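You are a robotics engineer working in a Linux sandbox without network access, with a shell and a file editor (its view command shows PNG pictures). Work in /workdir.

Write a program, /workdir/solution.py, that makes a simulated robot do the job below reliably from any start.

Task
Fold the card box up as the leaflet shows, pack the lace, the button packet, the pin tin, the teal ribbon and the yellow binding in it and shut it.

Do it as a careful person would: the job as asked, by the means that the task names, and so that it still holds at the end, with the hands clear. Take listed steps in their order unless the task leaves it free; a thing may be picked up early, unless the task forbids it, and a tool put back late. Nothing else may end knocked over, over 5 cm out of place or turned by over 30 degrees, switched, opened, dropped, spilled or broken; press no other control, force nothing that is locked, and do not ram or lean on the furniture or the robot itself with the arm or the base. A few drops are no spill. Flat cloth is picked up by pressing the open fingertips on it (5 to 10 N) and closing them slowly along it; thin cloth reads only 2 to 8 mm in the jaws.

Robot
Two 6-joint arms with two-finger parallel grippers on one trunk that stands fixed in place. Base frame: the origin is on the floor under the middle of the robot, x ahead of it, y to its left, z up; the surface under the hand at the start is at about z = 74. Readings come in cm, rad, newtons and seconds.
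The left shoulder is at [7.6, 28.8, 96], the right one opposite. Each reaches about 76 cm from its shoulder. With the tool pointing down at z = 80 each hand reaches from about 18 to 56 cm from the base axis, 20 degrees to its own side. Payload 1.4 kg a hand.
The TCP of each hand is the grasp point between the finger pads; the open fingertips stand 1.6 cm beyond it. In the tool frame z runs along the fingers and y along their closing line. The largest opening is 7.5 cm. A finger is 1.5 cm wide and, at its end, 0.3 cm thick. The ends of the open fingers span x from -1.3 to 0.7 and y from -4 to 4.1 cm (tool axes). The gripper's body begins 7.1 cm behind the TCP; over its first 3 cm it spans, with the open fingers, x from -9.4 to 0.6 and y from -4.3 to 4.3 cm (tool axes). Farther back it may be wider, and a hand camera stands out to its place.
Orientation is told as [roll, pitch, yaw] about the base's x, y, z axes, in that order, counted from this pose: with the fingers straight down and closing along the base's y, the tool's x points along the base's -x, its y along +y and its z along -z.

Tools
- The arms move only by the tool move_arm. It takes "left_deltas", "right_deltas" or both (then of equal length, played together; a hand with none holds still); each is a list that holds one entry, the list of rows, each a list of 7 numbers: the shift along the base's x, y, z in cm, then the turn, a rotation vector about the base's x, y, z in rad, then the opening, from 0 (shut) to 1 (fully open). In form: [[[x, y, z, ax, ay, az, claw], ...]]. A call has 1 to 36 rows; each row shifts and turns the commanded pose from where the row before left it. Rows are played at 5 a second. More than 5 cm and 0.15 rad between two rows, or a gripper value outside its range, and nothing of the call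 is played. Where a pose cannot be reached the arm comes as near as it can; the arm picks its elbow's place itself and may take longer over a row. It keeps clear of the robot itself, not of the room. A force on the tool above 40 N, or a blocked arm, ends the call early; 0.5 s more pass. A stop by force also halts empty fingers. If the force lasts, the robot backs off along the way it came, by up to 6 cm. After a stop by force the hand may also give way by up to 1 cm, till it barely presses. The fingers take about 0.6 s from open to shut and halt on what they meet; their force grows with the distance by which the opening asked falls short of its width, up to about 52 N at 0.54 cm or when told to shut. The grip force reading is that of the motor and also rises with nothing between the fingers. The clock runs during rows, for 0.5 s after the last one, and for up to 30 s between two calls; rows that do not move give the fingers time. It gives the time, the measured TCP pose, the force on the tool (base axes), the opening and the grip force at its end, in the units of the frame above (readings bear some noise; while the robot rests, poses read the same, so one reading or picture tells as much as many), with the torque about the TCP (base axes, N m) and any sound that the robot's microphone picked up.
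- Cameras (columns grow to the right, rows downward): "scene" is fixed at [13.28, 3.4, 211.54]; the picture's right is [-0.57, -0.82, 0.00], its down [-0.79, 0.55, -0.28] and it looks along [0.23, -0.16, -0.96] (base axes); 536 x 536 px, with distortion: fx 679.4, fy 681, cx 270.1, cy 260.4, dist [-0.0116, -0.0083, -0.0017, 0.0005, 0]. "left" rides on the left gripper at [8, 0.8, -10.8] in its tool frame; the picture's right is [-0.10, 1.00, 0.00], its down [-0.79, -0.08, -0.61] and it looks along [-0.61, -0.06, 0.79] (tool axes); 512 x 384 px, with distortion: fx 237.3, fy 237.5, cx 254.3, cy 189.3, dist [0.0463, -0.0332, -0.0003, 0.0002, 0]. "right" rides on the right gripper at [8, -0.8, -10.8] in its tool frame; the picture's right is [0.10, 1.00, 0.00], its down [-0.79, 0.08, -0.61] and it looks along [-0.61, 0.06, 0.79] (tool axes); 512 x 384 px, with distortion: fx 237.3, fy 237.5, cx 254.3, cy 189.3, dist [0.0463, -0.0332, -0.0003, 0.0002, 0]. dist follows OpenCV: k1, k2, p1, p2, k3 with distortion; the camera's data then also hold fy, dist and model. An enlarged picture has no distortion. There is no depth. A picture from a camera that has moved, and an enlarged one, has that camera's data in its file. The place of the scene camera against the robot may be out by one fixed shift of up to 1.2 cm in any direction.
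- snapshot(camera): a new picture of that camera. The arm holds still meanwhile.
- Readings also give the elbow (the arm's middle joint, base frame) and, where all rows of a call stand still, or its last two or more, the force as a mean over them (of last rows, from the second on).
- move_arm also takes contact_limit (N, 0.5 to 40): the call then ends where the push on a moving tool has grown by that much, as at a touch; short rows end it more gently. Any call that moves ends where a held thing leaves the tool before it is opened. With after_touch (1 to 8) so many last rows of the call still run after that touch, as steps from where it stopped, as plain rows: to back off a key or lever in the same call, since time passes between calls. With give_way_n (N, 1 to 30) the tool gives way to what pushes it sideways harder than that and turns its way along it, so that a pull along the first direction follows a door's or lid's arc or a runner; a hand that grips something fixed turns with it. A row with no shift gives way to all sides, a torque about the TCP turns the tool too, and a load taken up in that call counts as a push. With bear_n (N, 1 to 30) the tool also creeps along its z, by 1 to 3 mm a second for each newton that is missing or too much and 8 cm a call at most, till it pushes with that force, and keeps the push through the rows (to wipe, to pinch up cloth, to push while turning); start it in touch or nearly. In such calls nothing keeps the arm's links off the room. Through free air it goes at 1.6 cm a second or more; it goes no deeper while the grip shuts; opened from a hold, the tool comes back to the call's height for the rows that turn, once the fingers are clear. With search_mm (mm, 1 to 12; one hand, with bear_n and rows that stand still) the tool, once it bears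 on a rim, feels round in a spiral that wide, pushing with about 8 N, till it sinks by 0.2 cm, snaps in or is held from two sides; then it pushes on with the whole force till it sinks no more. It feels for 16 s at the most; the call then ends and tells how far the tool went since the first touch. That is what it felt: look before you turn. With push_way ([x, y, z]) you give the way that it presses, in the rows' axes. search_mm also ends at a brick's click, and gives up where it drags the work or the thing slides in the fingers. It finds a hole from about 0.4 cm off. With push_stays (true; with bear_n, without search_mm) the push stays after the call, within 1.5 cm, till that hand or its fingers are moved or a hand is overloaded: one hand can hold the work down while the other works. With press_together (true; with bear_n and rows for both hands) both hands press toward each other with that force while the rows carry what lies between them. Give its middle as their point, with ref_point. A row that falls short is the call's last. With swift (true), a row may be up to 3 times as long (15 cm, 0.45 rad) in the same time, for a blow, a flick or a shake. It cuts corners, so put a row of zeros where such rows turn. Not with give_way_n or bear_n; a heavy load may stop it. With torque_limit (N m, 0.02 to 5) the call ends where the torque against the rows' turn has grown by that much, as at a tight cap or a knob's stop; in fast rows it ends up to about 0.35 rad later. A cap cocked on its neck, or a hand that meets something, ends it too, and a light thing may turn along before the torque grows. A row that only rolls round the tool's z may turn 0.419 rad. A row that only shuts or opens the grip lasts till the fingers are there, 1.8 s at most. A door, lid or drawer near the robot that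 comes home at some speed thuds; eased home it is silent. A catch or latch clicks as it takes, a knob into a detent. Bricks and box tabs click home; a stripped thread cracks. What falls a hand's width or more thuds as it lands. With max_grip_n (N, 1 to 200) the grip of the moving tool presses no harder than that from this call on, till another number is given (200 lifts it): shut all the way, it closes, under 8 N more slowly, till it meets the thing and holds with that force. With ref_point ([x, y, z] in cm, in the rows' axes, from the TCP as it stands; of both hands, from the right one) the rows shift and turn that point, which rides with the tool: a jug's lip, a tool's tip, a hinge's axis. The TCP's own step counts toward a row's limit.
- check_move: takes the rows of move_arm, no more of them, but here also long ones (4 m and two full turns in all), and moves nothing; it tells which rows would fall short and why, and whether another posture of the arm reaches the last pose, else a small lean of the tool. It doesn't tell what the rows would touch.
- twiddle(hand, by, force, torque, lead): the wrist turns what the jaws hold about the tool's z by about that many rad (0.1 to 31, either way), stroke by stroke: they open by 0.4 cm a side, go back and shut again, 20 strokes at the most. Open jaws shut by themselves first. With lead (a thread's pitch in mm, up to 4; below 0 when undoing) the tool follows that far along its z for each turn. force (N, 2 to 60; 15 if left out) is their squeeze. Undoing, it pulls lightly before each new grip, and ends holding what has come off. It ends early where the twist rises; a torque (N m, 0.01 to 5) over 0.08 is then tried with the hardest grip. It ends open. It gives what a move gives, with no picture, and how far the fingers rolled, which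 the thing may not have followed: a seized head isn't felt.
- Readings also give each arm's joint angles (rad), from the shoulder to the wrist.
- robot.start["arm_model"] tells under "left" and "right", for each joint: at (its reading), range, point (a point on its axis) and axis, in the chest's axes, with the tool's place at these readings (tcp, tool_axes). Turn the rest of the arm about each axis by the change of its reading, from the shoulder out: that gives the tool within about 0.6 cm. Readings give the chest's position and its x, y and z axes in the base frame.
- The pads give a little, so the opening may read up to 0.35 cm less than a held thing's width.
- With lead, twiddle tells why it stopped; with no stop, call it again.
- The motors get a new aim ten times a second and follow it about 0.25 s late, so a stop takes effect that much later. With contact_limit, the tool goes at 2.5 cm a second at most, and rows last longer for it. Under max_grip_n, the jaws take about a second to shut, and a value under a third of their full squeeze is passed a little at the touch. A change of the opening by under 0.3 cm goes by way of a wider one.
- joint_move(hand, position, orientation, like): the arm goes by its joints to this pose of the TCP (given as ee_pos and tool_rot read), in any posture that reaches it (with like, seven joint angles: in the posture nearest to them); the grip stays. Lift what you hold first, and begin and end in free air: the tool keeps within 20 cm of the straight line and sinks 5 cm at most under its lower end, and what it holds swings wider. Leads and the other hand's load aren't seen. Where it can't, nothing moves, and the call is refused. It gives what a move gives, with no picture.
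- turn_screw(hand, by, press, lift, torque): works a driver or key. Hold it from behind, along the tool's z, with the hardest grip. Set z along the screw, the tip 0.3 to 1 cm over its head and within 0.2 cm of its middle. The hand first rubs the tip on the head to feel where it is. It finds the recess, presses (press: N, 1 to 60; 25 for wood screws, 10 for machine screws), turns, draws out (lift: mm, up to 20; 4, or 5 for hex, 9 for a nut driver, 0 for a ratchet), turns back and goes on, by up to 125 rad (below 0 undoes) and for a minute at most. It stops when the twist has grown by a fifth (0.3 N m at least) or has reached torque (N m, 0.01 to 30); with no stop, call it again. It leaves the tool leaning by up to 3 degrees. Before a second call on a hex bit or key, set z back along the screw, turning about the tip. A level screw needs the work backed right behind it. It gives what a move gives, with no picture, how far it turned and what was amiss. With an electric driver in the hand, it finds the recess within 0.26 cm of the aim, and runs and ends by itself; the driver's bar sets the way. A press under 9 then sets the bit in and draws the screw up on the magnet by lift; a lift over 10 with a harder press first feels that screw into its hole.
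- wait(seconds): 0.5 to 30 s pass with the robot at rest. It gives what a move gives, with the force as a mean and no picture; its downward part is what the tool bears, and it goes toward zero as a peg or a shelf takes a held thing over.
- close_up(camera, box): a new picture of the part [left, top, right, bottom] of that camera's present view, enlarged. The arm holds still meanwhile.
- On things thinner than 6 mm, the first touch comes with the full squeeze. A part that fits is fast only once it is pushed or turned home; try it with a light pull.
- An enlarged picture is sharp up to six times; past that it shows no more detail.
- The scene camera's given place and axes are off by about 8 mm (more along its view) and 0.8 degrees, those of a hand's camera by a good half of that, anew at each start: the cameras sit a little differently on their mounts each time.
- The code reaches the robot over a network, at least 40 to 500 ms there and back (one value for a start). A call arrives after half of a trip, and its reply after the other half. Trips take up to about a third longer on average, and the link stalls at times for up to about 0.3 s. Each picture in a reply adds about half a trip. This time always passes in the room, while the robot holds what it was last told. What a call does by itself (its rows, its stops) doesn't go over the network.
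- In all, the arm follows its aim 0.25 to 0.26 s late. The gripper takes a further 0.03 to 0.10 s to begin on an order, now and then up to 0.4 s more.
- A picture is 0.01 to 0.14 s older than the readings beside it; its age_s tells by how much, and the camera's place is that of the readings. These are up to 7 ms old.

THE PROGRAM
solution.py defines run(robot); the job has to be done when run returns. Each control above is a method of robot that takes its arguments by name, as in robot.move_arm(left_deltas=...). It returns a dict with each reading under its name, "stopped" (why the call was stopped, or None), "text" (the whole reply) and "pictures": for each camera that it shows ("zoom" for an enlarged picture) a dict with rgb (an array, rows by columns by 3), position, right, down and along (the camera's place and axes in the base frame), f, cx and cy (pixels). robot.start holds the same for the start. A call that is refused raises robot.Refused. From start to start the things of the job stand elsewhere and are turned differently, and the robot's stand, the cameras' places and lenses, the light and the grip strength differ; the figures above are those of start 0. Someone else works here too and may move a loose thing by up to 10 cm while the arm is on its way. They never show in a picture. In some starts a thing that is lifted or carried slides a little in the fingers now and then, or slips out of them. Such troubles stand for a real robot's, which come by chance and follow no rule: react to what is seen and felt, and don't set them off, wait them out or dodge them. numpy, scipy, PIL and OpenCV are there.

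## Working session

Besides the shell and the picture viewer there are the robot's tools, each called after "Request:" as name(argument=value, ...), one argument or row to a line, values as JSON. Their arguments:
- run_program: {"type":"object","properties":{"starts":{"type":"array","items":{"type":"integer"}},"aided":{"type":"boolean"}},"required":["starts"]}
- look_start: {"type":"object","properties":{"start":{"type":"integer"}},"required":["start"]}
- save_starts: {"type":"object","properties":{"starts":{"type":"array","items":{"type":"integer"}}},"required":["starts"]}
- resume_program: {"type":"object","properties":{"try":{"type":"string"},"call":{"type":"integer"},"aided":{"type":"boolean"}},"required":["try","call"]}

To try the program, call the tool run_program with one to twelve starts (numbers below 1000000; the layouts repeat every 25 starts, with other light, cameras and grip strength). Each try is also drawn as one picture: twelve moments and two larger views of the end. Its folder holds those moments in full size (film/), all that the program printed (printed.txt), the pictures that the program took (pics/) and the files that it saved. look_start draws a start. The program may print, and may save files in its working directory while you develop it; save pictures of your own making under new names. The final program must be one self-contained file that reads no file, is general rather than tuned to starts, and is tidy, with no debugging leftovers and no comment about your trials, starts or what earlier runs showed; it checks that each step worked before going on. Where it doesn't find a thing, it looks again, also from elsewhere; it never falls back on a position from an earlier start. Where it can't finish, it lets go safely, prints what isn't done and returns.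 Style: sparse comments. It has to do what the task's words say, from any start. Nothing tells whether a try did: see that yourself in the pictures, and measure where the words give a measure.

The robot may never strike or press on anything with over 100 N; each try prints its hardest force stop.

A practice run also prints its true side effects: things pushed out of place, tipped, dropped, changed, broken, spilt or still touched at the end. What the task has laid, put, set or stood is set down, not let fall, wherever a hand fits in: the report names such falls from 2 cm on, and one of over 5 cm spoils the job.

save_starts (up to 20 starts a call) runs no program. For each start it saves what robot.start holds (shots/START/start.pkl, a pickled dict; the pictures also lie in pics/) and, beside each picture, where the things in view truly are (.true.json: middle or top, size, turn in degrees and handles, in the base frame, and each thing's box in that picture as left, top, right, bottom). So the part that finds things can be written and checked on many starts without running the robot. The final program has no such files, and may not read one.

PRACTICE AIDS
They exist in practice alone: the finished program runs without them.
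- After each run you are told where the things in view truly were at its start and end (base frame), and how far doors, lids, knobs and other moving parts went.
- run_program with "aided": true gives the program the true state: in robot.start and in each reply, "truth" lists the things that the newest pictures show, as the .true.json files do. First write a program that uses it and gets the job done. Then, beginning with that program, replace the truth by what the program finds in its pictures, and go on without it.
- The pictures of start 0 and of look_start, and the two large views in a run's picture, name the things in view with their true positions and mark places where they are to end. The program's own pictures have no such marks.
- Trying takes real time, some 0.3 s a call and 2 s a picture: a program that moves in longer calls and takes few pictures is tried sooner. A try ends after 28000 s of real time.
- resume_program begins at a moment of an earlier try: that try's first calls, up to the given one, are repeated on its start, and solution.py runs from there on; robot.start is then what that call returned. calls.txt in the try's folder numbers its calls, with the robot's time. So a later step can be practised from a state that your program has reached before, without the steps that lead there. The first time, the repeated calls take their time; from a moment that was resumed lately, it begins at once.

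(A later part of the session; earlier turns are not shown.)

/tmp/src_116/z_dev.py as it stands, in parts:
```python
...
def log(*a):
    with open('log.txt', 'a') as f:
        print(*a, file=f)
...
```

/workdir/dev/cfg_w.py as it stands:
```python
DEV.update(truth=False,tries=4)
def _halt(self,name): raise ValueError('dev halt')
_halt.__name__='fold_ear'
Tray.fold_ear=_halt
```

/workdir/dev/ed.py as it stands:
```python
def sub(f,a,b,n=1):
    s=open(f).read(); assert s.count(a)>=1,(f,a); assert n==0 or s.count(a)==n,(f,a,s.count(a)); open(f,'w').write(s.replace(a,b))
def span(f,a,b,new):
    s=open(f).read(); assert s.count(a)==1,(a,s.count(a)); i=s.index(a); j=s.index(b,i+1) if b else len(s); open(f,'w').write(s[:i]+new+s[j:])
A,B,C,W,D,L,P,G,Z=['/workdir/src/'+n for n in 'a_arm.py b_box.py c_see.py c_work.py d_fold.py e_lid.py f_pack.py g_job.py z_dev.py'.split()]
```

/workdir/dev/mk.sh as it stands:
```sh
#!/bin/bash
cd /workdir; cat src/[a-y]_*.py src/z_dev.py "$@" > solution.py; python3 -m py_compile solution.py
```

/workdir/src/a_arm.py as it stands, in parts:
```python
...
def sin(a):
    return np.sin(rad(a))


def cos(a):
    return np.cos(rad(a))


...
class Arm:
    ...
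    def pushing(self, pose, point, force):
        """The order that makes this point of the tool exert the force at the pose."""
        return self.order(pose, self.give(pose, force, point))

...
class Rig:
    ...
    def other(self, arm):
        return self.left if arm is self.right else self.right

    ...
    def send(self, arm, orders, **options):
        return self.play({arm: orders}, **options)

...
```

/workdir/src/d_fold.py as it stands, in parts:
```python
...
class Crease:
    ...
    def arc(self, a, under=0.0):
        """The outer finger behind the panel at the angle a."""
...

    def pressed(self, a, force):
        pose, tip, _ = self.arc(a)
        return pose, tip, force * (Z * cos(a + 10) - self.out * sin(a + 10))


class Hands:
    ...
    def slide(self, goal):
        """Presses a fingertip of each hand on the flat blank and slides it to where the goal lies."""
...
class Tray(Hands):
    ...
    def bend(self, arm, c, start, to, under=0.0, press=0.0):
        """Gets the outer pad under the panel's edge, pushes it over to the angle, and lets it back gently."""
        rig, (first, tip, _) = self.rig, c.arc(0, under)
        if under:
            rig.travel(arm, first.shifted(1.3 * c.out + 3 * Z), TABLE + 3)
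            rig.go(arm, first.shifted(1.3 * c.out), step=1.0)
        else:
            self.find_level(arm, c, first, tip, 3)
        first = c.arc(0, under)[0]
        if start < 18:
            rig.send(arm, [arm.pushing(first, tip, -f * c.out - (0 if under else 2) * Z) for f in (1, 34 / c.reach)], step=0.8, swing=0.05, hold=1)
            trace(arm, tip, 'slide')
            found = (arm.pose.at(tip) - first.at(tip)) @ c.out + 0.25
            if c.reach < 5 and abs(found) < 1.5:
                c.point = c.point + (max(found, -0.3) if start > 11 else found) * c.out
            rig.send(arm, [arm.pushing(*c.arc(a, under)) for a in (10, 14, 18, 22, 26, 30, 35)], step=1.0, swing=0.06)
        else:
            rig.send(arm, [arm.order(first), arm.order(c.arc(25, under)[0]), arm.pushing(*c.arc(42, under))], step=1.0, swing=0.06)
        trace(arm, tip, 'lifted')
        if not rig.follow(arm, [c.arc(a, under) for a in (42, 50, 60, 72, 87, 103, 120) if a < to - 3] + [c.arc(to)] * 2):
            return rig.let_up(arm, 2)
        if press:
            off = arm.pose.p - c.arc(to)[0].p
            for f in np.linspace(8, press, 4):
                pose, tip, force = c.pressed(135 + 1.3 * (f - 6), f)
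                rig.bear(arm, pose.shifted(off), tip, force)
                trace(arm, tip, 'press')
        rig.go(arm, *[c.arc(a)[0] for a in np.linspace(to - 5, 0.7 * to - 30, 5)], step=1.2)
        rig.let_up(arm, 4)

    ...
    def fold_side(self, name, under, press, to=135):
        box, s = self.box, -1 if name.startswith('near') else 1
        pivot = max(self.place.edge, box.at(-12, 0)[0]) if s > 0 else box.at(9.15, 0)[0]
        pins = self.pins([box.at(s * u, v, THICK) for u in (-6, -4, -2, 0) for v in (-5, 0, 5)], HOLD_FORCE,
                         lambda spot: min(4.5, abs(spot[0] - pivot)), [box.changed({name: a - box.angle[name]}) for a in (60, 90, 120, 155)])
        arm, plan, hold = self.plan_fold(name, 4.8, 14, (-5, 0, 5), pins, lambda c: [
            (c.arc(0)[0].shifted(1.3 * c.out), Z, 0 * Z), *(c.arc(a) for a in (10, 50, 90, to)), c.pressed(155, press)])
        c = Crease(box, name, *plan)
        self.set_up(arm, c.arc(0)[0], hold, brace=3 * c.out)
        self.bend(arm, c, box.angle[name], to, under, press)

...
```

```bash
cd /workdir; cp /tmp/solution_116.py solution.py; for r in 23 109 106 6 31; do echo == $r; grep -E "^press|== wall|^pair.*4\.8|NOTE|^  \. .*nW1[1-9]" runs/117_start$r/log.txt | grep -v " fW" | cut -c1-150 | sed 's/  */ /g'; grep "== wall near" runs/117_start$r/log.txt; done
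```

```text
== 23
== wall far wall | call 239 t382 cpu33 (40.0 -7.8 0) fw1
pair right [0, -1, -20, 4.8, 14] hold [-6.48 4.94 1.89] [ 0.15 -0.19 -0.97] room 4.4 merit 0.5
pair right [-5, 1, -20, 4.8, 14] hold [2.43 0.37 1.9 ] [-0.02 -0.47 -0.88] room 3.2 merit 1.9
press r tip [-4.26 -6.16 1.87] F [ 1.15 1.21 -2.64] w3.54 lag0.02 0.6 (40.3 -8.3 4) nW59 nF-0 nB0
press r tip [-3.14 -6.77 1.09] F [ 0.96 0.96 -2.81] w3.54 lag0.01 0.4 (40.3 -8.3 4) nW59 nF-0 nB0
press r tip [-3.18 -7.55 0.17] F [ 1.29 1.18 -4.02] w3.54 lag0.02 0.5 (40.3 -8.3 4) nW59 nF-0 nB0
press r tip [-3.2 -7.61 0.1 ] F [ 2.11 1.48 -10.15] w3.54 lag0.06 1.9 (40.3 -8.3 4) nW59 nF-0 nB0
pair left [0, 1, 30, 4.8, 14] hold [ 2.59 -5.28 1.86] [-0.2 0.42 -0.88] room 2.9 merit 0.8
 . l tip [-8.57 0.14 2.8 ] F [ 4.17 0.7 -2.64] w3.49 lag0.07 2.8 (40.3 -8.3 4) nW114 nF-0 nB0
press l tip [-7.8 0.16 2.2 ] F [ 3.37 0.52 -4.67] w3.50 lag0.08 2.7 (40.3 -8.3 4) nW135 nF-2 nB-2
press l tip [-8.1 0.48 1.61] F [ 5.51 0.27 -9.8 ] w3.53 lag0.13 4.7 (40.3 -8.3 4) nW138 nF-6 nB-6
press l tip [-9.73 1.65 0.07] F [ 7.05 1.04 -13.15] w3.59 lag0.16 6.1 (40.3 -8.3 4) nW95 nF-1 nB-1
press l tip [-9.84 1.71 -0.16] F [ 5.81 0.51 -18.46] w3.62 lag0.14 8.0 (40.3 -8.3 4) nW94 nF-1 nB-1
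== wall near wall | call 385 t657 cpu56 (40.3 -8.3 4) nW52 fW83? fF-10 fB-10? nw1 fw1?
== wall near wall | call 418 t713 cpu67 (40.4 -8.3 3) nW74 fW83? fF-10 fB-10? nw1 fw1?
== 109
pair right [5, -1, -10, 4.8, 14] hold [-6.46 0.11 1.92] [ 0.27 -0.38 -0.88] room 4.2 merit 3.1
pair left [0, 1, 30, 4.8, 14] hold [ 2.6 -5.25 1.86] [-0.2 0.42 -0.88] room 2.6 merit -1.7
NOTE ["left hand out of reach, approached as far as the arm can: row 4 (row 4: the arm would meet the robot's body; short by 0.8 cm and 0.0 rad)"]
 . l tip [-13.4 1.47 1.19] F [ 8.22 -2.26 -2.29] w5.33 lag0.11 5.7 (39.5 -9.8 -4) nW14 nF0 nB0
 . l tip [-13.3 1.51 1.37] F [ 8.17 -2.9 -1.97] w4.64 lag0.10 6.1 (39.6 -9.7 -4) nW16 nF0 nB0
NOTE ['stopped in row 2 (left hand): the arm was blocked (hand on something outside); the commanded pose is now the measured one']
pair left [0, 1, 30, 4.8, 14] hold [ 2.62 -5.22 1.86] [-0.2 0.42 -0.88] room 2.4 merit -4.1
 . l tip [-7.59 1.19 3.02] F [ 4.77 -2.8 -2.26] w3.55 lag0.11 3.9 (40.1 -9.6 -7) nW122 nF0 nB0
 . l tip [-7.07 1.19 2.62] F [ 4.63 -2.94 -3.34] w3.55 lag0.10 3.4 (40.1 -9.6 -7) nW134 nF-0 nB-0
 . l tip [-7.01 1.16 2.67] F [ 4.75 -3.03 -3.27] w3.55 lag0.12 3.6 (40.1 -9.6 -7) nW134 nF-0 nB-0
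press l tip [-7.05 1.25 2.44] F [ 4.84 -0.37 -6.42] w3.54 lag0.09 3.1 (40.1 -9.6 -7) nW137 nF-5 nB-5
press l tip [-6.98 1.3 2.23] F [ 6.47 -0.74 -10.59] w3.58 lag0.13 4.4 (40.1 -9.6 -7) nW140 nF-11 nB-11
press l tip [-8.01 1.9 1.28] F [ 7.82 -0.86 -13.91] w3.56 lag0.17 5.5 (40.1 -9.6 -7) nW142 nF-18 nB-18
press l tip [-9.47 2.61 0.25] F [ 8.54 -0.49 -17.22] w3.68 lag0.18 6.5 (40.1 -9.6 -7) nW107 nF-4 nB-4
== wall near wall | call 303 t588 cpu58 (39.7 -9.6 -5) nW7? fW87? fF-28? fB-28 fw1
== wall near wall | call 334 t650 cpu68 (40.1 -9.6 -7) nW81 fW87? nF-4 fF-27? nB-4 fB-28? fw1
== 106
pair right [5, -1, -20, 4.8, 14] hold [-4.76 0.17 1.8 ] [ 0.29 -0.37 -0.88] room 3.9 merit 0.6
pair right [-5, 1, -20, 4.8, 14] hold [2.41 0.39 1.9 ] [-0.01 -0.47 -0.88] room 3.6 merit 2.0
 . r tip [-7.41 -3.45 3.75] F [ 3.19 0.27 -2.4 ] w3.56 lag0.04 2.3 (41.3 -8.5 5) nW113 nF-0 nB0
 . r tip [-7.19 -3.57 3.18] F [ 2.69 -0.44 -3.48] w3.50 lag0.04 1.9 (41.3 -8.5 5) nW120 nF-0 nB0
 . r tip [-7.29 -3.64 3.02] F [ 2.5 -1.33 -2.75] w3.50 lag0.05 1.9 (41.3 -8.5 5) nW120 nF-0 nB0?
press r tip [-6.73 -3.94 2.38] F [ 3.33 -1.22 -3.34] w3.54 lag0.07 2.5 (41.3 -8.5 5) nW134 nF-0 nB0?
press r tip [-6.57 -3.97 2.22] F [ 4.73 -1.08 -8.03] w3.58 lag0.11 3.4 (41.3 -8.5 5) nW137 nF-4 nB0?
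press r tip [-6.42 -3.99 2.01] F [ 5.34 -0.99 -12.81] w3.58 lag0.15 4.0 (41.3 -8.5 5) nW142 nF-14 nB0?
press r tip [-6.3 -4.01 1.75] F [ 5.24 -0.9 -17.6 ] w3.58 lag0.20 4.6 (41.3 -8.5 5) nW146 nF-26 nB0?
== wall near wall | call 265 t459 cpu39 (41.3 -8.5 5) nW80 fW84? nF-10 fF-11 nB-10? fB-11? fw1
== 6
pair right [5, -1, -20, 4.8, 14] hold [-4.77 0.15 1.8 ] [ 0.29 -0.37 -0.88] room 4.0 merit 0.8
pair right [-5, 1, -20, 4.8, 14] hold [2.41 0.39 1.9 ] [-0.01 -0.47 -0.88] room 3.4 merit 1.6
 . r tip [-7.95 -3.79 2.96] F [ 4.05 -1.14 -2.9 ] w3.48 lag0.08 3.0 (41.2 -8.3 4) nW111 nF0 nB-0?
press r tip [-7.06 -3.82 2.39] F [ 3.04 -1.87 -2.99] w3.51 lag0.08 2.3 (41.2 -8.3 4) nW132 nF-0 nB-0?
press r tip [-7.33 -4.42 1.75] F [ 4.62 -0.95 -6.55] w3.51 lag0.09 3.3 (41.2 -8.3 4) nW135 nF-1 nB-0?
press r tip [-7.43 -4.51 1.48] F [ 5.36 -0.86 -11.36] w3.51 lag0.14 3.8 (41.2 -8.3 4) nW138 nF-6 nB-0?
press r tip [-7.36 -4.53 1.34] F [ 5.34 -0.43 -17.17] w3.51 lag0.18 4.3 (41.2 -8.3 4) nW142 nF-15 nB-0?
== wall near wall | call 229 t501 cpu34 (41.2 -8.2 4) nW80 fW85 nF-2 fF-13 nB-2 fB-13? fw1?
== 31
pair right [5, -1, -20, 4.8, 14] hold [-4.76 0.17 1.8 ] [ 0.29 -0.37 -0.88] room 3.9 merit 0.7
pair right [-5, 1, -20, 4.8, 14] hold [2.4 0.4 1.9] [-0.01 -0.47 -0.88] room 3.4 merit 1.6
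press r tip [-7.6 -3.63 2.58] F [ 3.18 -1.73 -3.67] w3.47 lag0.08 2.4 (41.5 -8.7 4) nW121 nF0 nB0
press r tip [-7.45 -4.19 1.75] F [ 4.03 -1.76 -5.08] w3.50 lag0.09 3.0 (41.5 -8.7 4) nW135 nF-1 nB-1
press r tip [-7.35 -4.22 1.57] F [ 4.67 -1.66 -10.15] w3.50 lag0.14 3.5 (41.5 -8.7 4) nW138 nF-6 nB-6
press r tip [-7.28 -4.25 1.4 ] F [ 4.65 -1.35 -15.56] w3.50 lag0.19 4.1 (41.5 -8.7 4) nW143 nF-17 nB-17
== wall near wall | call 193 t391 cpu32 (41.5 -8.7 4) nW78 fW86? nF-3 fF-19 nB-4? fB-19? fw1
```

```bash
cd /workdir; for r in 23 31 6 109; do echo == $r; awk '/^pair.*4\.8, 14/{n++} n>=2{print}' runs/117_start$r/log.txt | grep -v "look" | sed 's/  */ /g; s/ nF.*//; s/w[0-9.]* lag//' | head -42 | cut -c1-120; done; for r in 98 48 34 73 117; do grep -E "^press|^pair.*4\.8" runs/117_start$r/log.txt | sed 's/  */ /g; s/ [nf]F.*//; s/w[0-9.]* lag//' | cut -c1-100| tail -10; done
```

```text
== 23
pair right [-5, 1, -20, 4.8, 14] hold [2.43 0.37 1.9 ] [-0.02 -0.47 -0.88] room 3.2 merit 1.9
pin l tip [ 0.78 0.15 -0.1 ] F [ -1.68 -0.1 -16.94] 0.12 9.8 (40.1 -8.4 3) nW8
touch r tip [-16.07 -5.2 0.01] F [ 2.85 10.82 -19.16] 0.04 0.8 (40.1 -8.4 3) nW8
slide r tip [-14.14 -5.49 0.1 ] F [ 7.25 3.43 -5.86] 0.14 5.6 (40.1 -8.4 3) nW9
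lifted r tip [-14.37 -5.42 1.42] F [ 8.1 1.98 -1.82] 0.17 7.1 (40.2 -8.3 4) nW27
 . r tip [-13.64 -5.39 1.73] F [ 8.06 2.86 -3.66] 0.16 6.6 (40.3 -8.3 4) nW29
 . r tip [-13.55 -5.33 1.87] F [ 7.79 2.93 -2.96] 0.16 6.5 (40.3 -8.3 4) nW30
 . r tip [-13.32 -5.31 2.25] F [ 7.96 3.23 -2.48] 0.18 6.8 (40.3 -8.3 4) nW36
 . r tip [-12.68 -5.25 3.02] F [ 8.83 4.71 -4.47] 0.20 7.2 (40.3 -8.3 4) nW48
 . r tip [-8.72 -4.74 3.98] F [ 6.18 3.29 -2.54] 0.13 4.9 (40.3 -8.3 4) nW104
 . r tip [-4.55 -4.2 4.76] F [ 1.79 1.6 -3.18] 0.02 0.7 (40.3 -8.3 4) nW60
 . r tip [-5.91 -4.83 3.27] F [ 0.7 0.88 -1.75] 0.02 0.4 (40.3 -8.3 4) nW59
 . r tip [-6.83 -5.11 2.59] F [ 0.63 0.98 -2. ] 0.01 0.4 (40.3 -8.3 4) nW59
 . r tip [-6.87 -4.99 2.7 ] F [ 0.31 0.66 -1.29] 0.01 0.2 (40.3 -8.3 4) nW59
press r tip [-4.26 -6.16 1.87] F [ 1.15 1.21 -2.64] 0.02 0.6 (40.3 -8.3 4) nW59
press r tip [-3.14 -6.77 1.09] F [ 0.96 0.96 -2.81] 0.01 0.4 (40.3 -8.3 4) nW59
press r tip [-3.18 -7.55 0.17] F [ 1.29 1.18 -4.02] 0.02 0.5 (40.3 -8.3 4) nW59
press r tip [-3.2 -7.61 0.1 ] F [ 2.11 1.48 -10.15] 0.06 1.9 (40.3 -8.3 4) nW59
== wall near wall | call 385 t657 cpu56 (40.3 -8.3 4) nW52 fW83? fF-10 fB-10? nw1 fw1?
pair left [0, 1, 30, 4.8, 14] hold [ 2.59 -5.28 1.86] [-0.2 0.42 -0.88] room 2.9 merit 0.8
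pin r tip [ 0.82 -5.2 -0.07] F [ -2.39 -0.43 -22.52] 0.12 6.9 (40.3 -8.3 4) nW52
touch l tip [-16.17 -0.03 0.14] F [ 1.23 -3.1 -6.32] 0.03 0.9 (40.3 -8.3 4) nW52
lifted l tip [-11.38 0.19 2.04] F [2.23 0.44 1.34] 0.03 2.0 (40.3 -8.3 4) nW75
 . l tip [-10.29 0.18 2.42] F [2.17 0.24 1.11] 0.03 1.9 (40.3 -8.3 4) nW75
 . l tip [-10.76 0.2 2.51] F [0.49 0.38 1.82] 0.02 1.2 (40.3 -8.3 4) nW71
 . l tip [-11.4 -0.08 2.97] F [0.59 0.37 1.6 ] 0.01 1.1 (40.3 -8.3 4) nW69
 . l tip [-11.22 -0.23 3.77] F [ 1.16 -0.37 0.19] 0.02 1.1 (40.3 -8.3 4) nW74
 . l tip [-10.59 -0.22 3.96] F [ 1.62 -0.03 0.43] 0.03 1.4 (40.3 -8.3 4) nW82
 . l tip [-9.74 -0.19 3.92] F [ 2.15 -0.1 -1.19] 0.03 1.4 (40.3 -8.3 4) nW93
 . l tip [-9.44 -0.02 3.4 ] F [ 3.02 0.22 -2.2 ] 0.05 2.0 (40.3 -8.3 4) nW97
 . l tip [-8.9 0.15 2.84] F [ 3.58 0.42 -3.06] 0.06 2.4 (40.3 -8.3 4) nW108
 . l tip [-8.57 0.14 2.8 ] F [ 4.17 0.7 -2.64] 0.07 2.8 (40.3 -8.3 4) nW114
press l tip [-7.8 0.16 2.2 ] F [ 3.37 0.52 -4.67] 0.08 2.7 (40.3 -8.3 4) nW135
press l tip [-8.1 0.48 1.61] F [ 5.51 0.27 -9.8 ] 0.13 4.7 (40.3 -8.3 4) nW138
press l tip [-9.73 1.65 0.07] F [ 7.05 1.04 -13.15] 0.16 6.1 (40.3 -8.3 4) nW95
press l tip [-9.84 1.71 -0.16] F [ 5.81 0.51 -18.46] 0.14 8.0 (40.3 -8.3 4) nW94
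== wall near wall | call 418 t713 cpu67 (40.4 -8.3 3) nW74 fW83? fF-10 fB-10? nw1 fw1?
GIVEN UP dev halt
== 31
pair right [-5, 1, -20, 4.8, 14] hold [2.4 0.4 1.9] [-0.01 -0.47 -0.88] room 3.4 merit 1.6
pin l tip [ 1.41 0.53 -0. ] F [ -1.61 0.17 -16.71] 0.12 9.8 (40.4 -8.7 -1) nW1
slide r tip [-13.62 -4.65 -1.11] F [ 6.18 -1.62 3.37] 0.14 6.1 (40.4 -8.7 0) nW-0
lifted r tip [-13.83 -4.87 0.29] F [ 5.04 -1.71 7.82] 0.14 6.6 (41.3 -8.7 3) nW20
 . r tip [-12.89 -4.91 0.98] F [ 4.37 -0.92 6.22] 0.12 5.8 (41.4 -8.7 3) nW26
 . r tip [-12.81 -4.6 1.52] F [ 2.91 -0.66 7.97] 0.10 5.2 (41.5 -8.7 4) nW33
 . r tip [-12.51 -4.33 2.29] F [3.08 0.77 5.82] 0.10 4.7 (41.5 -8.7 4) nW42
 . r tip [-11.75 -3.93 3.32] F [3.71 2.24 2.27] 0.10 4.3 (41.5 -8.7 4) nW56
 . r tip [-11.01 -3.84 3.75] F [4.21 2.3 1.44] 0.11 4.3 (41.5 -8.7 4) nW67
 . r tip [-9.27 -3.43 3.96] F [3.59 1.1 0.08] 0.08 3.1 (41.5 -8.7 4) nW89
 . r tip [-8.85 -3.48 3.64] F [ 3.75 0.52 -1.9 ] 0.09 2.8 (41.5 -8.7 4) nW95
 . r tip [-8.58 -3.58 3.04] F [ 3.83 -0.43 -2.63] 0.08 2.8 (41.5 -8.7 4) nW101
 . r tip [-8.41 -3.58 3.05] F [ 4.08 -1.18 -2.59] 0.09 3.1 (41.5 -8.7 4) nW103
press r tip [-7.6 -3.63 2.58] F [ 3.18 -1.73 -3.67] 0.08 2.4 (41.5 -8.7 4) nW121
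press r tip [-7.45 -4.19 1.75] F [ 4.03 -1.76 -5.08] 0.09 3.0 (41.5 -8.7 4) nW135
press r tip [-7.35 -4.22 1.57] F [ 4.67 -1.66 -10.15] 0.14 3.5 (41.5 -8.7 4) nW138
press r tip [-7.28 -4.25 1.4 ] F [ 4.65 -1.35 -15.56] 0.19 4.1 (41.5 -8.7 4) nW143
== wall near wall | call 193 t391 cpu32 (41.5 -8.7 4) nW78 fW86?
over r tip [-9.1 -1.58 6.55] F [ 0.09 -0.19 0.01] 0.00 0.1 (41.5 -8.7 4) nW78 fW86
down r tip [-9.09 -1.64 2.46] F [ 0.04 -0.29 0.54] 0.00 0.2 (41.5 -8.7 4) nW78 fW86
took r tip [-9.15 -1.78 3.97] F [-0.24 0.03 1.23] 0.01 0.2 (41.6 -8.7 4) nW89 fW86
== move box | call 207 t414 cpu32 (39.1 -8.4 -1) nW79? fW86?
GIVEN UP dev halt
== 6
pair right [-5, 1, -20, 4.8, 14] hold [2.41 0.39 1.9 ] [-0.01 -0.47 -0.88] room 3.4 merit 1.6
pin l tip [1.7 0.27 0.03] F [ -1.83 0.3 -16.81] 0.11 9.9 (40.3 -8.2 1) nW1
slide r tip [-13.64 -4.96 -1.15] F [ 6.41 -0.28 1.73] 0.13 6.3 (40.4 -8.2 1) nW0
lifted r tip [-13.93 -4.99 0.15] F [ 5.32 -1.64 8.19] 0.14 6.9 (41.1 -8.3 4) nW19
 . r tip [-13.12 -5. 0.71] F [ 4.37 -1.78 8.51] 0.11 6.3 (41.2 -8.3 4) nW23
 . r tip [-12.8 -4.92 1.53] F [3.98 0.19 6.61] 0.11 5.7 (41.2 -8.3 4) nW34
 . r tip [-12.25 -4.54 2.34] F [3.9 1.38 4.8 ] 0.10 5.2 (41.2 -8.3 4) nW44
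 . r tip [-10.91 -3.79 3.59] F [3.71 1.76 1.98] 0.08 4.1 (41.2 -8.3 4) nW64
 . r tip [-9.91 -3.71 4.01] F [3.53 1.22 1.64] 0.07 3.6 (41.2 -8.3 4) nW80
 . r tip [-9.09 -3.69 4.04] F [ 3.76 1.24 -1.15] 0.07 3.0 (41.2 -8.3 4) nW91
 . r tip [-8.67 -3.71 3.55] F [ 3.87 0.31 -2.21] 0.07 2.9 (41.2 -8.3 4) nW98
 . r tip [-8.32 -3.82 3.04] F [ 3.99 -0.25 -3.49] 0.08 2.9 (41.2 -8.3 4) nW105
 . r tip [-7.95 -3.79 2.96] F [ 4.05 -1.14 -2.9 ] 0.08 3.0 (41.2 -8.3 4) nW111
press r tip [-7.06 -3.82 2.39] F [ 3.04 -1.87 -2.99] 0.08 2.3 (41.2 -8.3 4) nW132
press r tip [-7.33 -4.42 1.75] F [ 4.62 -0.95 -6.55] 0.09 3.3 (41.2 -8.3 4) nW135
press r tip [-7.43 -4.51 1.48] F [ 5.36 -0.86 -11.36] 0.14 3.8 (41.2 -8.3 4) nW138
press r tip [-7.36 -4.53 1.34] F [ 5.34 -0.43 -17.17] 0.18 4.3 (41.2 -8.3 4) nW142
== wall near wall | call 229 t501 cpu34 (41.2 -8.2 4) nW80 fW85
GIVEN UP dev halt
== 109
pair left [0, 1, 30, 4.8, 14] hold [ 2.6 -5.25 1.86] [-0.2 0.42 -0.88] room 2.6 merit -1.7
pin r tip [ 1.92 -3.08 0.07] F [ -4.02 -0.77 -22.92] 0.10 6.8 (39.2 -10.0 -2) nW1
NOTE ["left hand out of reach, approached as far as the arm can: row 4 (row 4: the arm would meet the robot's body; shor
slide l tip [-13.61 1.36 -0. ] F [ 8.11 -5.91 -8.65] 0.08 4.1 (39.2 -10.0 -2) nW0
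lifted l tip [-14.11 1.58 0.82] F [ 8.61 -2.55 -2.84] 0.11 5.9 (39.4 -9.9 -3) nW12
 . l tip [-13.4 1.47 1.19] F [ 8.22 -2.26 -2.29] 0.11 5.7 (39.5 -9.8 -4) nW14
 . l tip [-13.3 1.51 1.37] F [ 8.17 -2.9 -1.97] 0.10 6.1 (39.6 -9.7 -4) nW16
NOTE ['stopped in row 2 (left hand): the arm was blocked (hand on something outside); the commanded pose is now the meas
adrift left [-1. 0.56 -0.31] [ 0.01 -0.27 0.38 1.89 -1.97 0.69]
adrift right [-0.11 0.27 0.87] [-0.15 -0.5 -0.86 1.56 -1.29 0.57]
== wall near wall | call 303 t588 cpu58 (39.7 -9.6 -5) nW7? fW87? fF-28? fB-28 fw1
pair left [0, 1, 30, 4.8, 14] hold [ 2.62 -5.22 1.86] [-0.2 0.42 -0.88] room 2.4 merit -4.1
pin r tip [ 1.68 -3.39 0.05] F [ -3.74 -0.7 -23.01] 0.12 6.8 (39.7 -9.6 -5) nW7
slide l tip [-13.37 0.83 -0.6 ] F [ 6.18 -1.59 -1.97] 0.09 4.2 (39.7 -9.6 -5) nW7
lifted l tip [-13.8 1.03 0.36] F [7.36 0.86 2.38] 0.11 6.3 (39.9 -9.6 -6) nW22
 . l tip [-12.85 1.07 0.84] F [6.61 1.17 2.83] 0.10 5.8 (39.9 -9.6 -6) nW25
 . l tip [-12.84 1.37 1.35] F [6.48 0.53 2.78] 0.11 6.0 (40.1 -9.6 -6) nW31
 . l tip [-12.1 1.15 2.29] F [ 6.71 -0.78 1.03] 0.13 5.9 (40.1 -9.6 -7) nW46
 . l tip [-9.54 1.15 3.52] F [ 4.99 -2.36 -0.45] 0.10 4.6 (40.1 -9.6 -7) nW83
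 . l tip [-9.23 1.13 3.54] F [ 4.86 -2.26 0.11] 0.12 4.8 (40.1 -9.6 -7) nW88
 . l tip [-8.65 1.16 3.45] F [ 5.24 -2.78 -1.51] 0.13 4.6 (40.1 -9.6 -7) nW100
 . l tip [-7.59 1.19 3.02] F [ 4.77 -2.8 -2.26] 0.11 3.9 (40.1 -9.6 -7) nW122
 . l tip [-7.07 1.19 2.62] F [ 4.63 -2.94 -3.34] 0.10 3.4 (40.1 -9.6 -7) nW134
 . l tip [-7.01 1.16 2.67] F [ 4.75 -3.03 -3.27] 0.12 3.6 (40.1 -9.6 -7) nW134
press l tip [-7.05 1.25 2.44] F [ 4.84 -0.37 -6.42] 0.09 3.1 (40.1 -9.6 -7) nW137
press l tip [-6.98 1.3 2.23] F [ 6.47 -0.74 -10.59] 0.13 4.4 (40.1 -9.6 -7) nW140
press l tip [-8.01 1.9 1.28] F [ 7.82 -0.86 -13.91] 0.17 5.5 (40.1 -9.6 -7) nW142
press l tip [-9.47 2.61 0.25] F [ 8.54 -0.49 -17.22] 0.18 6.5 (40.1 -9.6 -7) nW107
== wall near wall | call 334 t650 cpu68 (40.1 -9.6 -7) nW81 fW87?
GIVEN UP dev halt
pair right [5, -1, -10, 4.8, 14] hold [-6.49 -0.06 1.89] [ 0.14 -0.2 -0.97] room 3.9 merit 3.0
press r tip [ 5.51 -4.99 2.39] F [-4.24 -0.21 -6.09] 0.14 6.2 (40.3 -8.0 1) fW137
press r tip [ 5.23 -5. 2.12] F [ -5.26 -0.31 -10. ] 0.18 8.6 (40.3 -8.0 1) fW141
press r tip [ 4.88 -5.16 1.79] F [ -5.3 -0.08 -14.28] 0.20 9.9 (40.3 -8.0 1) fW144
press r tip [ 4.77 -5.16 1.59] F [ -4.35 -0.04 -17.25] 0.18 10.1 (40.3 -8.0 1) fW147
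pair right [-5, 1, -20, 4.8, 14] hold [2.41 0.39 1.9 ] [-0.02 -0.47 -0.88] room 3.1 merit 1.4
press r tip [-7.13 -5. 2.64] F [ 4.26 -0.12 -6.01] 0.08 2.9 (40.6 -8.1 1) nW135
press r tip [-6.97 -5.03 2.45] F [ 5.75 0.16 -10.49] 0.11 3.8 (40.6 -8.1 1) nW138
press r tip [-6.72 -5.07 2.13] F [ 6.28 0.1 -14.45] 0.16 4.3 (40.6 -8.1 1) nW144
press r tip [-6.58 -5.11 1.82] F [ 6.21 0.22 -18.93] 0.20 4.8 (40.6 -8.1 1) nW149
pair right [-5, 1, -20, 4.8, 14] hold [2.41 0.39 1.9 ] [-0.02 -0.47 -0.88] room 3.0 merit 1.1
press r tip [-4.4 -5.89 1.31] F [ 0.31 -0.85 1.26] 0.02 0.5 (40.5 -8.4 0) nW61
press r tip [-3.54 -6.69 0.43] F [ 0.26 -0.46 0.96] 0.02 0.5 (40.5 -8.4 0) nW61
press r tip [-3.42 -6.9 0.14] F [ 1.21 -0.26 -3.37] 0.04 0.9 (40.5 -8.4 0) nW61
press r tip [-3.4 -7.02 0.05] F [ 1.92 0.34 -9.45] 0.09 2.3 (40.5 -8.4 0) nW61
pair left [0, 1, 30, 4.8, 14] hold [ 2.61 -5.24 1.86] [-0.2 0.43 -0.88] room 2.9 merit 0.9
press l tip [-7.52 0.04 2.38] F [ 3.56 0.52 -4.95] 0.08 2.7 (40.4 -8.3 0) nW135
press l tip [-7.36 0.13 2.07] F [ 5.28 0.19 -10.54] 0.12 4.7 (40.4 -8.3 0) nW140
press l tip [-7.31 0.2 1.66] F [ 5.7 0.02 -16.32] 0.15 7.1 (40.4 -8.3 0) nW145
press l tip [-7.29 0.21 1.27] F [ 4.62 -0.32 -21.42] 0.14 10.0 (40.4 -8.3 0) nW152
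press r tip [ 6.16 -2.75 2.55] F [-4.54 0.22 -6.53] 0.12 6.1 (40.0 -9.6 -1) fW138
press r tip [ 5.83 -2.84 2.21] F [ -5.85 0.24 -10.23] 0.17 8.3 (40.0 -9.6 -1) fW142
press r tip [ 5.47 -3. 1.88] F [ -6.44 0.47 -14.62] 0.18 9.8 (40.0 -9.6 -1) fW146
press r tip [ 5.33 -3. 1.66] F [ -5.76 0.44 -17.58] 0.16 10.0 (40.0 -9.6 -1) fW150
pair left [0, 1, 30, 4.8, 14] hold [ 2.6 -5.25 1.86] [-0.2 0.42 -0.88] room 2.6 merit -1.4
pair left [0, 1, 30, 4.8, 14] hold [ 2.61 -5.22 1.86] [-0.2 0.42 -0.88] room 2.2 merit -3.7
press l tip [-6.63 1.31 2.66] F [ 4.77 -0.72 -6.65] 0.09 3.1 (41.4 -9.3 -5) nW136
press l tip [-6.5 1.4 2.35] F [ 6.27 -0.98 -10.41] 0.12 4.4 (41.4 -9.3 -5) nW140
press l tip [-6.41 1.41 2.08] F [ 7.05 -1.26 -14.64] 0.15 5.9 (41.4 -9.3 -5) nW144
press l tip [-6.43 1.37 1.72] F [ 7.16 -1.45 -18.86] 0.17 7.9 (41.4 -9.3 -5) nW149
pair right [5, -1, -10, 4.8, 14] hold [-6.49 -0.06 1.89] [ 0.14 -0.2 -0.97] room 3.7 merit 3.7
press r tip [ 5.63 -4.88 2.52] F [-4.11 -0.23 -6.46] 0.13 6.2 (40.2 -8.0 0) fW136
press r tip [ 5.31 -4.98 2.18] F [ -5.24 -0.26 -10.13] 0.17 8.5 (40.2 -8.0 0) fW142
press r tip [ 4.94 -5.06 1.83] F [ -5.44 -0.3 -14.18] 0.18 9.9 (40.2 -8.0 0) fW145
press r tip [ 4.82 -5.1 1.62] F [ -4.39 -0.1 -17.27] 0.17 10.0 (40.2 -8.0 0) fW148
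pair right [-5, 1, -20, 4.8, 14] hold [2.4 0.39 1.9 ] [-0.01 -0.47 -0.88] room 3.0 merit 0.9
press r tip [-6.71 -4.81 2.8 ] F [ 4.14 -0.13 -5.93] 0.09 2.8 (40.7 -8.0 1) nW137
press r tip [-6.53 -4.84 2.6 ] F [ 5.57 0.06 -10.31] 0.13 3.7 (40.7 -8.0 1) nW140
press r tip [-6.29 -4.86 2.26] F [ 6.04 -0.17 -14.06] 0.17 4.2 (40.7 -8.0 1) nW146
press r tip [-6.11 -4.91 1.85] F [ 5.84 -0.38 -17.78] 0.21 4.7 (40.7 -8.0 1) nW152
pair right [5, -1, -20, 4.8, 14] hold [-6.05 -4.48 1.91] [ 0.24 -0.05 -0.97] room 2.2 merit 3.4
press r tip [ 5.32 -5.5 2.18] F [-3.67 -0.31 -5.43] 0.11 5.3 (41.3 -7.6 1) fW140
press r tip [ 4.94 -5.44 1.77] F [ -5.27 -0.72 -10.2 ] 0.16 8.5 (41.3 -7.6 1) fW145
press r tip [ 4.78 -5.57 1.54] F [ -4.47 -0.17 -14.35] 0.15 9.4 (41.3 -7.6 1) fW147
press r tip [ 4.72 -5.76 1.31] F [ -2.99 0.53 -18.26] 0.13 9.6 (41.3 -7.6 1) fW150
pair left [0, 1, 30, 4.8, 14] hold [ 2.17 -5.79 1.75] [ 0.16 0.44 -0.88] room 3.1 merit 0.0
press l tip [-6.72 -0.78 3.03] F [ 4.16 0.02 -6.23] 0.08 3.0 (41.8 -7.6 0) nW137
press l tip [-6.49 -0.75 2.66] F [ 5.36 0.18 -9.66] 0.12 4.4 (41.8 -7.6 0) nW142
press l tip [-6.28 -0.73 2.33] F [ 5.84 0.18 -13.67] 0.14 6.0 (41.8 -7.6 0) nW147
press l tip [-6.1 -0.66 1.77] F [ 5.44 0.57 -16.96] 0.14 7.9 (41.8 -7.6 0) nW154
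```

```bash
cd /workdir; python3 - <<'E'
import sys; sys.path.insert(0,'dev')
from ed import *
sub(D,'''    def pressed(self, a, force):
        pose, tip, _ = self.arc(a)
        return pose, tip, force * (Z * cos(a + 10) - self.out * sin(a + 10))
''','''    def pressed(self, force):
        """The panel pressed past 135 degrees, where its ears jam, and nearly square on, so that the finger does not slide."""
        pose, tip, _ = self.arc(127 + 1.3 * force)
        return pose, tip, force * (Z * cos(137 + 0.75 * force) - self.out * sin(137 + 0.75 * force))
''',1)
sub(D,"c.pressed(155, press)])","c.pressed(press)])",1)
sub(D,'''            off = arm.pose.p - c.arc(to)[0].p
            for f in np.linspace(8, press, 4):
                pose, tip, force = c.pressed(135 + 1.3 * (f - 6), f)
''','''            off = arm.pose.p - c.arc(to)[0].p
            off = off - np.clip(off @ c.out, 0, 0.8) * c.out
            for f in np.linspace(8, press, 4):
                pose, tip, force = c.pressed(f)
''',1)
sub(D,'''            rig.send(arm, [arm.pushing(*c.arc(a, under)) for a in (10, 14, 18, 22, 26, 30, 35)], step=1.0, swing=0.06)
''','''            pinned = rig.other(arm).pose.p
            rig.send(arm, [arm.pushing(*c.arc(a, under)) for a in (10, 14, 18, 22, 26, 30, 35)], step=1.0, swing=0.06)
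            log('  pin moved %.2f' % ((rig.other(arm).pose.p - pinned) @ c.out))
            if press:  # the card may slide, and takes the pinning hand along
                c.point = c.point + np.clip((rig.other(arm).pose.p - pinned) @ c.out, -1.2, 0) * c.out
''',1)
E
grep -n "pressed(" src/*.py; dev/mk.sh dev/cfg_w.py; python3 -c "import solution"
```

```text
src/d_fold.py:54:    def pressed(self, force):
src/d_fold.py:284:                pose, tip, force = c.pressed(f)
src/d_fold.py:309:            (c.arc(0)[0].shifted(1.3 * c.out), Z, 0 * Z), *(c.arc(a) for a in (10, 50, 90, to)), c.pressed(press)])
```

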